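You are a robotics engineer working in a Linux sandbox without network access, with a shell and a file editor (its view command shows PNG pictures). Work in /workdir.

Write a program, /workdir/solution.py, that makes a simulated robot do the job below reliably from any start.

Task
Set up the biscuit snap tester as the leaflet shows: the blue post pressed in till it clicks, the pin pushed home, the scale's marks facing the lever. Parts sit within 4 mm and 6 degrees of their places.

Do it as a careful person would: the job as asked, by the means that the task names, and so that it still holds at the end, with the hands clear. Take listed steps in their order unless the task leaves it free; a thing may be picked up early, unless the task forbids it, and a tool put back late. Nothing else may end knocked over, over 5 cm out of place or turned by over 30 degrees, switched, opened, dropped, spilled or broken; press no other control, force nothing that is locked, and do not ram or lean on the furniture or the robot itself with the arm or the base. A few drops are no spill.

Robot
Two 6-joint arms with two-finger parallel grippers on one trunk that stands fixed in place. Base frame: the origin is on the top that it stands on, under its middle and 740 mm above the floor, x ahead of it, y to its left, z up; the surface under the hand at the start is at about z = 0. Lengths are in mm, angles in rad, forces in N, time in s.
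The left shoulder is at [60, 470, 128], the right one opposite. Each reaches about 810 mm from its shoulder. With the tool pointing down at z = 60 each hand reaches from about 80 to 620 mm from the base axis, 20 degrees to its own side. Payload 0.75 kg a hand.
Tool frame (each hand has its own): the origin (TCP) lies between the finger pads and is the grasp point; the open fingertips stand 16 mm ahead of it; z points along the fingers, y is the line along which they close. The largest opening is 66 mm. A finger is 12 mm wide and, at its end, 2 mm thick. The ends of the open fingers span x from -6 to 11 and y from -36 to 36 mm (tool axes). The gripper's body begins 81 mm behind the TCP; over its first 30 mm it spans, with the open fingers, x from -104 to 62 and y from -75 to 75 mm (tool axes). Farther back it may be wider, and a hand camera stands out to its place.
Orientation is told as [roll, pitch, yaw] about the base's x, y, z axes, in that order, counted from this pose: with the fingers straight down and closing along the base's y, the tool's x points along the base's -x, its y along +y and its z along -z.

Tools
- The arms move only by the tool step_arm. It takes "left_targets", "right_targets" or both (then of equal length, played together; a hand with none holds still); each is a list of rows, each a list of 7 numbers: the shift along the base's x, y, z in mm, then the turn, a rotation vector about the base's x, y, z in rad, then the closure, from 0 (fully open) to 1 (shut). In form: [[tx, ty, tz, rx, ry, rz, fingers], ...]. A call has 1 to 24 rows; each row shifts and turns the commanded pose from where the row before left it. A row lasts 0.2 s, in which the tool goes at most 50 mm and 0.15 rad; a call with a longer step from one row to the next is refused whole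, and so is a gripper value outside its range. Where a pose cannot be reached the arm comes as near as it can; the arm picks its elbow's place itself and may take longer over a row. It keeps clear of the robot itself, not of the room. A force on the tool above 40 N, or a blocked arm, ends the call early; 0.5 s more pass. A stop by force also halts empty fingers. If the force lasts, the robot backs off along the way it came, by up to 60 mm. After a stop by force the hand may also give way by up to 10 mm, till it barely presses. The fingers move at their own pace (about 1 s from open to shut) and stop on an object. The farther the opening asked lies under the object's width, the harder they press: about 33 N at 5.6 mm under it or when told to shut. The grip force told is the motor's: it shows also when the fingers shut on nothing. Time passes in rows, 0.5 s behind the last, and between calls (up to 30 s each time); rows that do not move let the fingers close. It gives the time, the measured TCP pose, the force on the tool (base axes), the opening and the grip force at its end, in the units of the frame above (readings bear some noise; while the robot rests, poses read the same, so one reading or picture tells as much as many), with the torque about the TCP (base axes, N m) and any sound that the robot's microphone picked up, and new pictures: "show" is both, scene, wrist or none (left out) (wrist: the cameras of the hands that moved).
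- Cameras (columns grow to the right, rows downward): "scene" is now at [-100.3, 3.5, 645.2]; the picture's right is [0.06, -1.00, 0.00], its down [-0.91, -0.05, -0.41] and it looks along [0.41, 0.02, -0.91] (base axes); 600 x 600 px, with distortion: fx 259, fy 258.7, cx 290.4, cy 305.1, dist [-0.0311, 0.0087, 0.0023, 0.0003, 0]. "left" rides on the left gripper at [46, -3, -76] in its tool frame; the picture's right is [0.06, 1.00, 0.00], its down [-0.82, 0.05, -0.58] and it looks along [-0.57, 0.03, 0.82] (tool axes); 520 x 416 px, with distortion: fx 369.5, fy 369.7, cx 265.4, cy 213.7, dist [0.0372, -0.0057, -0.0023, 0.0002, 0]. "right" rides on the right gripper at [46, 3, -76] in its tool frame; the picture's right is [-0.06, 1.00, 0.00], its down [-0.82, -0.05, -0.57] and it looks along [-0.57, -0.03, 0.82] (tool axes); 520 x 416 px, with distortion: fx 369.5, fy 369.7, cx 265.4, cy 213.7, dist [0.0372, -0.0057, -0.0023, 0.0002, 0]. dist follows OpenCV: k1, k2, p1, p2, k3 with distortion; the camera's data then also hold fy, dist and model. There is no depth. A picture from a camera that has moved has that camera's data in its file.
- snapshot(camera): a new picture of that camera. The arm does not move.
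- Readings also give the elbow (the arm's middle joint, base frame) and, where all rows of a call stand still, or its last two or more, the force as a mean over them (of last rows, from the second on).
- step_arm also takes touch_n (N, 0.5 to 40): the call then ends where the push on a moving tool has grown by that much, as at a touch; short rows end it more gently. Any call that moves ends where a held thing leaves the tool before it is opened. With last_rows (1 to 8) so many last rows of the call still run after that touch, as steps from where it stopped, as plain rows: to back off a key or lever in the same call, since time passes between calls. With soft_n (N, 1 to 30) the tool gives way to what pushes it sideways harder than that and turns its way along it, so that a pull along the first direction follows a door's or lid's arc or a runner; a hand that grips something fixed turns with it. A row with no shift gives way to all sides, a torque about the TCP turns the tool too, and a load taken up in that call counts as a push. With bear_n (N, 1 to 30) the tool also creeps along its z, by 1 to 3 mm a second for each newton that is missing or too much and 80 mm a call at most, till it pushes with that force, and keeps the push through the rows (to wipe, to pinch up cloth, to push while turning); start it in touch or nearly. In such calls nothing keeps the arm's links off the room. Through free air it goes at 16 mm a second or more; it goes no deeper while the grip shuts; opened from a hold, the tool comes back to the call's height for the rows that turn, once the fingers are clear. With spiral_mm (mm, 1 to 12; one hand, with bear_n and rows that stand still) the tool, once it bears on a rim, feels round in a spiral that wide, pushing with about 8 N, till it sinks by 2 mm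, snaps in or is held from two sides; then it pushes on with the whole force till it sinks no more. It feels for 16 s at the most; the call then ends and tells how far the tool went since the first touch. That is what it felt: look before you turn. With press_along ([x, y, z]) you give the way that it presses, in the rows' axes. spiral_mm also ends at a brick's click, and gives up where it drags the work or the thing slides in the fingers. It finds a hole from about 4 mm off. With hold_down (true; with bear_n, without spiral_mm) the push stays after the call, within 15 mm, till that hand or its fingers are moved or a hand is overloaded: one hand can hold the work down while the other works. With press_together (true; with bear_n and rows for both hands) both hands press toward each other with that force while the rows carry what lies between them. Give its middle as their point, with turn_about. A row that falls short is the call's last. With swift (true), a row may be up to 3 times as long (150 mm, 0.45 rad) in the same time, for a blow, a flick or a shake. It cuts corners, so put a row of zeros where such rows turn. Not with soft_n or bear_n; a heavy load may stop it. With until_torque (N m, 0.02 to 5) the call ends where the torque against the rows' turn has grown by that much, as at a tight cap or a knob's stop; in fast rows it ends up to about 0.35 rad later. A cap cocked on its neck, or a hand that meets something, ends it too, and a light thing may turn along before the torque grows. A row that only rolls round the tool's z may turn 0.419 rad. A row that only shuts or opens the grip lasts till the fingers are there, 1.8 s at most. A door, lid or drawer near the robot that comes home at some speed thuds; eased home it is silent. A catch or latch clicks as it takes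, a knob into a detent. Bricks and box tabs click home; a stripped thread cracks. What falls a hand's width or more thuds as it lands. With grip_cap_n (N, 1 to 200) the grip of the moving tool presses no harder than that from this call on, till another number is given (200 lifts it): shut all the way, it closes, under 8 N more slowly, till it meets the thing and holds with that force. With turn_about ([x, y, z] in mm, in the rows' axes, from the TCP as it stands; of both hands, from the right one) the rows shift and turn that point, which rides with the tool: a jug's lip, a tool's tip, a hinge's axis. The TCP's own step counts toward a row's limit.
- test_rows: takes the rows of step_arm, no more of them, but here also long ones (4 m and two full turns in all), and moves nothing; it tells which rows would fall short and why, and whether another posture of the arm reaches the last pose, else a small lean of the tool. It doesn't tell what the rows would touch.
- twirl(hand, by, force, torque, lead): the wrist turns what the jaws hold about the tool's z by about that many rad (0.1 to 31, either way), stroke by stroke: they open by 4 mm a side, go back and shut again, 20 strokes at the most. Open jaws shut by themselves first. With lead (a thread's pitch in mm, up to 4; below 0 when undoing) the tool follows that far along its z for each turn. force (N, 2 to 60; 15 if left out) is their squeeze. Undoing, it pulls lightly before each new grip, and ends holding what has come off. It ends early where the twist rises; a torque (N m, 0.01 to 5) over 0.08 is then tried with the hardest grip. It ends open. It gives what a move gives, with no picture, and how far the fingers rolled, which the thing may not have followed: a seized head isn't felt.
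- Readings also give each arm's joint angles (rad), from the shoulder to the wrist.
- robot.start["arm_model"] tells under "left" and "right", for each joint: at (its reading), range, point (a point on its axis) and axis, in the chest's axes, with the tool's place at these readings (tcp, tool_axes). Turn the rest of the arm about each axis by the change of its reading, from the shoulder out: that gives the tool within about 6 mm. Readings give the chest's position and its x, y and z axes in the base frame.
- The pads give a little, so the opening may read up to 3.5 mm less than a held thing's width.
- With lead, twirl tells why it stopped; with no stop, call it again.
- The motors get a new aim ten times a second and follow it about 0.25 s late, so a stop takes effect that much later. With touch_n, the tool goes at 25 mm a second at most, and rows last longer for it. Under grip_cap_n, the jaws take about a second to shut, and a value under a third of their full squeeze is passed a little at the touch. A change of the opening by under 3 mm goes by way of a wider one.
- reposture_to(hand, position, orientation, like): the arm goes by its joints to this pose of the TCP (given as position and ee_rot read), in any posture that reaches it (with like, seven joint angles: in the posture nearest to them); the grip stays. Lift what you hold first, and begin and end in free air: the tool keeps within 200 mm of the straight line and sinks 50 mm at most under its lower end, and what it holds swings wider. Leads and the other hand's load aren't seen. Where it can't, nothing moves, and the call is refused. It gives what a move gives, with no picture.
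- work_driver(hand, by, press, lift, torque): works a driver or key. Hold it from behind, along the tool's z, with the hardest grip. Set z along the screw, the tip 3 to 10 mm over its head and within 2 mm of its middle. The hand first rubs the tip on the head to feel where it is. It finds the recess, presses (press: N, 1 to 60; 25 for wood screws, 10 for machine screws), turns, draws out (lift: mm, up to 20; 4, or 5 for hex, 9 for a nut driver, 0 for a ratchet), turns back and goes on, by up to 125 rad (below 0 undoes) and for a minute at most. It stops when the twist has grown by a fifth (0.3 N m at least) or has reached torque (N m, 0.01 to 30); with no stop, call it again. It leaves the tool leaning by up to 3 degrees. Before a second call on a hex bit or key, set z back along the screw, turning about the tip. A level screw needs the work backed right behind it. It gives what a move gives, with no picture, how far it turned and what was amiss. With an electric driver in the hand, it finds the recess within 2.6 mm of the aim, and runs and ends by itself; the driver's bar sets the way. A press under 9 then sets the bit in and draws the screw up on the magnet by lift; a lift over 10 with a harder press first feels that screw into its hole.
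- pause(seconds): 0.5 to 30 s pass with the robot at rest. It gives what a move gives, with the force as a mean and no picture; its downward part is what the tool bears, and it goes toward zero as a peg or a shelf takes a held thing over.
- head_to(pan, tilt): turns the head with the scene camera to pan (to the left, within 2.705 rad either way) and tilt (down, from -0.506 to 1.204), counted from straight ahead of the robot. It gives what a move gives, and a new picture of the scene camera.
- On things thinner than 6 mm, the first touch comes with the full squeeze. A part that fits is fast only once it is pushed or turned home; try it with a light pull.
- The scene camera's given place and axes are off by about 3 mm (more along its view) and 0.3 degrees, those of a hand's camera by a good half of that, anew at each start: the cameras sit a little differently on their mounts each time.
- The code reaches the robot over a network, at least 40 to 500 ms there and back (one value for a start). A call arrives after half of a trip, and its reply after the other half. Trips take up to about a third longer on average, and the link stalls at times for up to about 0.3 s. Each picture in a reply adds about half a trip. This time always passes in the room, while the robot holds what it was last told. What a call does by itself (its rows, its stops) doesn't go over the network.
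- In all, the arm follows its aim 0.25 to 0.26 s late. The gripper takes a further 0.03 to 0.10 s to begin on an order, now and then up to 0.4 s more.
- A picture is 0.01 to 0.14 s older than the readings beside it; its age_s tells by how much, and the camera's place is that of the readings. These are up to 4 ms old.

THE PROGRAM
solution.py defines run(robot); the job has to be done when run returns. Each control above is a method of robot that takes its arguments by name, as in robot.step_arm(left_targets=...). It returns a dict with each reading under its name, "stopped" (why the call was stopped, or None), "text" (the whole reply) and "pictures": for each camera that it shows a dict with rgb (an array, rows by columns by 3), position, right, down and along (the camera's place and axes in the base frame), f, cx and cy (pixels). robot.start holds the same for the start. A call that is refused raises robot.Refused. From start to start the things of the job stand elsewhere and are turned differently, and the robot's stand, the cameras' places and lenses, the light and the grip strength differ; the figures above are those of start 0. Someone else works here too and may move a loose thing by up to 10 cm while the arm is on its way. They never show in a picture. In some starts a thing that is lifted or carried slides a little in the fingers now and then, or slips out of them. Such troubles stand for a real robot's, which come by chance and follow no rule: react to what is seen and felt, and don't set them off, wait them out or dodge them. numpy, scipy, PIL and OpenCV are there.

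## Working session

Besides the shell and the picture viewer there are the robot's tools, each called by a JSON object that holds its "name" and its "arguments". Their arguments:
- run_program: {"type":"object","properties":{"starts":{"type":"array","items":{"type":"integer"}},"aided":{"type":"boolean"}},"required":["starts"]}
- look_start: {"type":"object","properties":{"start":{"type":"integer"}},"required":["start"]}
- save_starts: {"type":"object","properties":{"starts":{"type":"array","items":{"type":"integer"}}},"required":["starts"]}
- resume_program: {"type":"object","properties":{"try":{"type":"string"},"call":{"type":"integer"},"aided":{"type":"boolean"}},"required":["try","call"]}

Start 0 reads:
clock: 0.0
left_position: [419.9, 343.2, 217.0]
left_ee_rot: [0.005, 0.011, 0.0]
left_wrist_force: [0.0, -0.2, -0.7]
left_wrist_torque: [0.01, -0.03, 0.03]
left_width: 66.1
left_gripper_force: 0.1
left_joint angles: [0.34, 0.082, 0.0, 1.508, -0.002, 1.564, 0.339]
left_elbow: [137.3, 441.6, 421.8]
right_position: [352.2, -39.6, 214.7]
right_ee_rot: [-0.01, 0.005, 0.0]
right_wrist_force: [0.1, 0.8, 1.3]
right_wrist_torque: [-0.02, -0.01, 0.01]
right_width: 66.1
right_gripper_force: 0.1
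right_joint angles: [0.974, 0.695, 0.0, 0.559, 0.0, 1.901, 0.974]
right_elbow: [192.4, -273.3, 322.5]
chest position: [0.0, -0.0, 128.0]
chest axes: [[1.0, 0.0, 0.0], [0.0, 1.0, 0.0], [0.0, 0.0, 1.0]]
head pan, tilt: [0.058, 1.147]
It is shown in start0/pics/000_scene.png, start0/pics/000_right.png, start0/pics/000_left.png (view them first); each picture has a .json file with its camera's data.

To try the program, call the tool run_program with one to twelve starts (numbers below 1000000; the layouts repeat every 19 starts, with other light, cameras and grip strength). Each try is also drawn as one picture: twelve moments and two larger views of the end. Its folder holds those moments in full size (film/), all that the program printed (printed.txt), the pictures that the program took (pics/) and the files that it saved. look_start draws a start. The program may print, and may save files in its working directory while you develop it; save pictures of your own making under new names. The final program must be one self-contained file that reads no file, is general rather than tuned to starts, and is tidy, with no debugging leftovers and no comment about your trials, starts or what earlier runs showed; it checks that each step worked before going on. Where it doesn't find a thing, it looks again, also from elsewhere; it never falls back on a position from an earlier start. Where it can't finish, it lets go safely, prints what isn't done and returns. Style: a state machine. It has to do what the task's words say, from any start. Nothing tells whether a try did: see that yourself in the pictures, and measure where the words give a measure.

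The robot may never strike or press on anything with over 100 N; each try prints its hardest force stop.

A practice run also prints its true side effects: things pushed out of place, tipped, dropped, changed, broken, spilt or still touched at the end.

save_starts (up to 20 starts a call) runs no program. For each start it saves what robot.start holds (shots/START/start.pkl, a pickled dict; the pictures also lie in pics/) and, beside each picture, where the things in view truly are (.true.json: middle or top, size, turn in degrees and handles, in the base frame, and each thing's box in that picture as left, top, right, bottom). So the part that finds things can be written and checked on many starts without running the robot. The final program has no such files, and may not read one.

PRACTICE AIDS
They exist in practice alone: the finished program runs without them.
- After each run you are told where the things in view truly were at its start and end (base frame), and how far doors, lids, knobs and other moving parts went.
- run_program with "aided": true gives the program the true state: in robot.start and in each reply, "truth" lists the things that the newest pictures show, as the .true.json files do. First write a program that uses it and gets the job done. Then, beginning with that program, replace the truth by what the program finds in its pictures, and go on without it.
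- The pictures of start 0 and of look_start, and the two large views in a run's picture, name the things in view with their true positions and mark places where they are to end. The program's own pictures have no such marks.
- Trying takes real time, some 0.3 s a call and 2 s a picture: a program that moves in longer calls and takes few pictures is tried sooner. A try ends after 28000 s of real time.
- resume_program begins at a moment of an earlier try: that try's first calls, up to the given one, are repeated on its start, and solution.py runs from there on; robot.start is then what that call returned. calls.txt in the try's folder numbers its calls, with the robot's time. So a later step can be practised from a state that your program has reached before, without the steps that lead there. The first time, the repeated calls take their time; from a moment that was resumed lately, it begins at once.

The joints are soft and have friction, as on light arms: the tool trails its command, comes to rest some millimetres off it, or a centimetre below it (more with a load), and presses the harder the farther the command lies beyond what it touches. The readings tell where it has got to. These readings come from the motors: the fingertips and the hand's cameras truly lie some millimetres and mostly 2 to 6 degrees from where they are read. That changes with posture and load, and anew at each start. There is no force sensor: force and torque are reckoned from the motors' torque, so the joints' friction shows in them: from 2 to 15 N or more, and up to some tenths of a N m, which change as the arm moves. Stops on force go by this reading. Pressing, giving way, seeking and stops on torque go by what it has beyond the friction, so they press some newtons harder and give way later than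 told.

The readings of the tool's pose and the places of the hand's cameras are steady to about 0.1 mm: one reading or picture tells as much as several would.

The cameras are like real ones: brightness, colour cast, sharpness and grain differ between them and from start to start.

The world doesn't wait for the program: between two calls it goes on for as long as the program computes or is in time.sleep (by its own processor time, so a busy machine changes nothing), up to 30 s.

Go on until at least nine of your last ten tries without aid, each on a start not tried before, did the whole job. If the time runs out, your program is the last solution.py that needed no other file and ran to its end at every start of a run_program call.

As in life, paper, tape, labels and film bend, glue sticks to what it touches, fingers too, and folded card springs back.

```bash
cd /workdir; ls -laR . | head -50; cat start0/pics/*.json; nproc; free -g; python3 -c "import cv2, scipy, numpy; print(cv2.__version__, scipy.__version__, numpy.__version__)"
```

```text
.:
total 16
drwxr-xr-x  4 agent agent 4096 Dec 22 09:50 .
drwxr-xr-x 22 root  root  4096 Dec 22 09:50 ..
drwxr-xr-x  2 agent agent 4096 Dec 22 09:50 pics
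drwxr-xr-x  3 agent agent 4096 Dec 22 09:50 start0

./pics:
total 8
drwxr-xr-x 2 agent agent 4096 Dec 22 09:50 .
drwxr-xr-x 4 agent agent 4096 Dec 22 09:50 ..

./start0:
total 12
drwxr-xr-x 3 agent agent 4096 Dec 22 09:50 .
drwxr-xr-x 4 agent agent 4096 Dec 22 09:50 ..
drwxr-xr-x 2 agent agent 4096 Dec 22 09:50 pics

./start0/pics:
total 908
drwxr-xr-x 2 agent agent   4096 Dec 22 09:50 .
drwxr-xr-x 3 agent agent   4096 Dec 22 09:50 ..
-rw-r--r-- 1 agent agent    274 Jan  1  1970 000_left.json
-rw-r--r-- 1 agent agent 228984 Jan  1  1970 000_left.png
-rw-r--r-- 1 agent agent    276 Jan  1  1970 000_right.json
-rw-r--r-- 1 agent agent 232276 Jan  1  1970 000_right.png
-rw-r--r-- 1 agent agent    269 Jan  1  1970 000_scene.json
-rw-r--r-- 1 agent agent 443951 Jan  1  1970 000_scene.png
{"position": [375.3, 340.7, 293.5], "right": [-0.0591, 0.9982, 0.0057], "down": [0.8219, 0.0453, 0.5677], "along": [0.5664, 0.0383, -0.8232], "f": 369.5, "cx": 265.4, "cy": 213.7, "fy": 369.7, "dist": [0.0372, -0.0057, -0.0023, 0.0002, 0], "model": "radial", "age_s": 0.019}{"position": [306.6, -35.5, 291.1], "right": [0.0597, 0.9982, -0.0106], "down": [0.8193, -0.0429, 0.5717], "along": [0.5702, -0.0428, -0.8204], "f": 369.5, "cx": 265.4, "cy": 213.7, "fy": 369.7, "dist": [0.0372, -0.0057, -0.0023, 0.0002, 0], "model": "radial", "age_s": 0.049}{"position": [-100.3, 3.5, 645.2], "right": [0.058, -0.9983, 0.0], "down": [-0.91, -0.0529, -0.4112], "along": [0.4105, 0.0238, -0.9116], "f": 259.0, "cx": 290.4, "cy": 305.1, "fy": 258.7, "dist": [-0.0311, 0.0087, 0.0023, 0.0003, 0], "model": "radial", "age_s": 0.045}2
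               total        used        free      shared  buff/cache   available
Mem:               3           0           3           0           0           3
Swap:              0           0           0
4.12.0 1.16.1 2.3.5
```

View /workdir/start0/pics/000_scene.png

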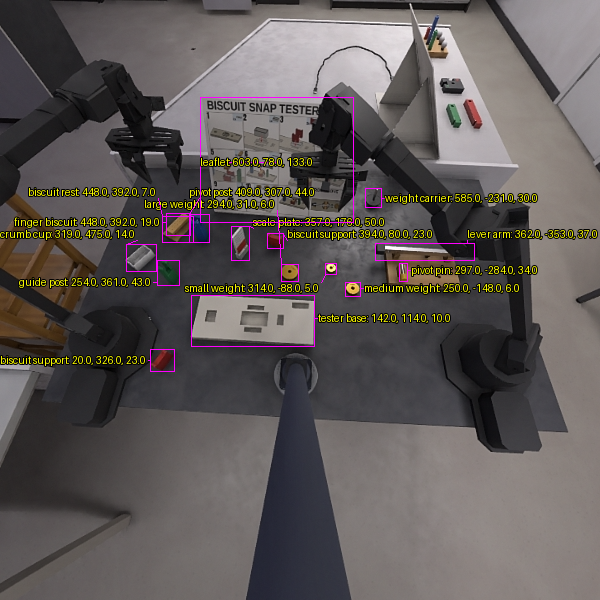

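View /workdir/start0/pics/000_right.png

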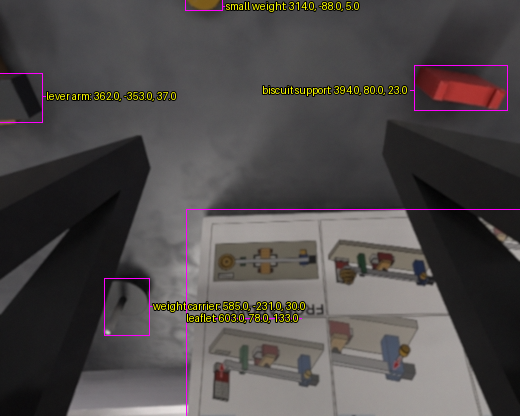

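View /workdir/start0/pics/000_left.png

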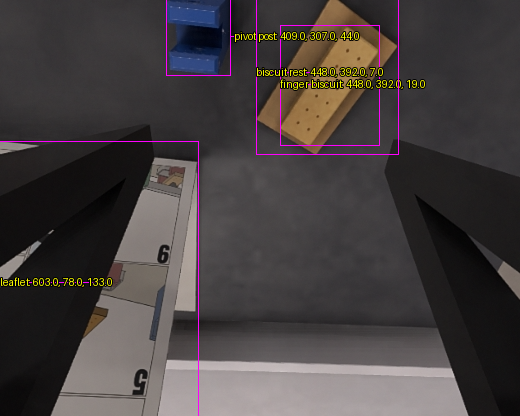

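{"name": "save_starts", "arguments": {"starts": [0,1,2,3,4,5,6,7,8,9,10,11,12,13,14,15,16,17,18]}}

```text
shots/0: start.pkl, pics/000_scene.true.json, pics/000_right.true.json, pics/000_left.true.json
shots/1: start.pkl, pics/000_scene.true.json, pics/000_right.true.json, pics/000_left.true.json
shots/2: start.pkl, pics/000_scene.true.json, pics/000_right.true.json, pics/000_left.true.json
shots/3: start.pkl, pics/000_scene.true.json, pics/000_right.true.json, pics/000_left.true.json
shots/4: start.pkl, pics/000_scene.true.json, pics/000_right.true.json, pics/000_left.true.json
shots/5: start.pkl, pics/000_scene.true.json, pics/000_right.true.json, pics/000_left.true.json
shots/6: start.pkl, pics/000_scene.true.json, pics/000_right.true.json, pics/000_left.true.json
shots/7: start.pkl, pics/000_scene.true.json, pics/000_right.true.json, pics/000_left.true.json
shots/8: start.pkl, pics/000_scene.true.json, pics/000_right.true.json, pics/000_left.true.json
shots/9: start.pkl, pics/000_scene.true.json, pics/000_right.true.json, pics/000_left.true.json
shots/10: start.pkl, pics/000_scene.true.json, pics/000_right.true.json, pics/000_left.true.json
shots/11: start.pkl, pics/000_scene.true.json, pics/000_right.true.json, pics/000_left.true.json
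shots/12: start.pkl, pics/000_scene.true.json, pics/000_right.true.json, pics/000_left.true.json
shots/13: start.pkl, pics/000_scene.true.json, pics/000_right.true.json, pics/000_left.true.json
shots/14: start.pkl, pics/000_scene.true.json, pics/000_right.true.json, pics/000_left.true.json
shots/15: start.pkl, pics/000_scene.true.json, pics/000_right.true.json, pics/000_left.true.json
shots/16: start.pkl, pics/000_scene.true.json, pics/000_right.true.json, pics/000_left.true.json
shots/17: start.pkl, pics/000_scene.true.json, pics/000_right.true.json, pics/000_left.true.json
shots/18: start.pkl, pics/000_scene.true.json, pics/000_right.true.json, pics/000_left.true.json
```

{"name": "look_start", "arguments": {"start": 1}}

```text
clock: 0.0
left_position: [302.9, 183.1, 263.6]
left_ee_rot: [0.007, 0.009, -0.002]
left_wrist_force: [0.1, 0.1, -0.1]
left_wrist_torque: [0.01, 0.03, -0.02]
left_width: 66.2
left_gripper_force: 0.0
left_joint angles: [0.867, 0.072, 0.0, 1.363, 0.002, 1.717, 0.866]
left_elbow: [115.0, 408.8, 420.4]
right_position: [344.8, -81.8, 215.1]
right_ee_rot: [-0.012, 0.007, 0.0]
right_wrist_force: [-0.7, -0.6, -1.2]
right_wrist_torque: [0.05, 0.0, -0.03]
right_width: 66.0
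right_gripper_force: 0.0
right_joint angles: [0.937, 0.464, 0.0, 0.955, 0.0, 1.737, 0.935]
right_elbow: [170.9, -322.1, 370.1]
chest position: [-0.0, -0.0, 128.1]
chest axes: [[1.0, 0.0, 0.0], [0.0, 1.0, 0.0], [0.0, 0.0, 1.0]]
head pan, tilt: [0.106, 1.061]
pictures: runs/002_start1/pics/000_scene.png, runs/002_start1/pics/000_right.png, runs/002_start1/pics/000_left.png
```

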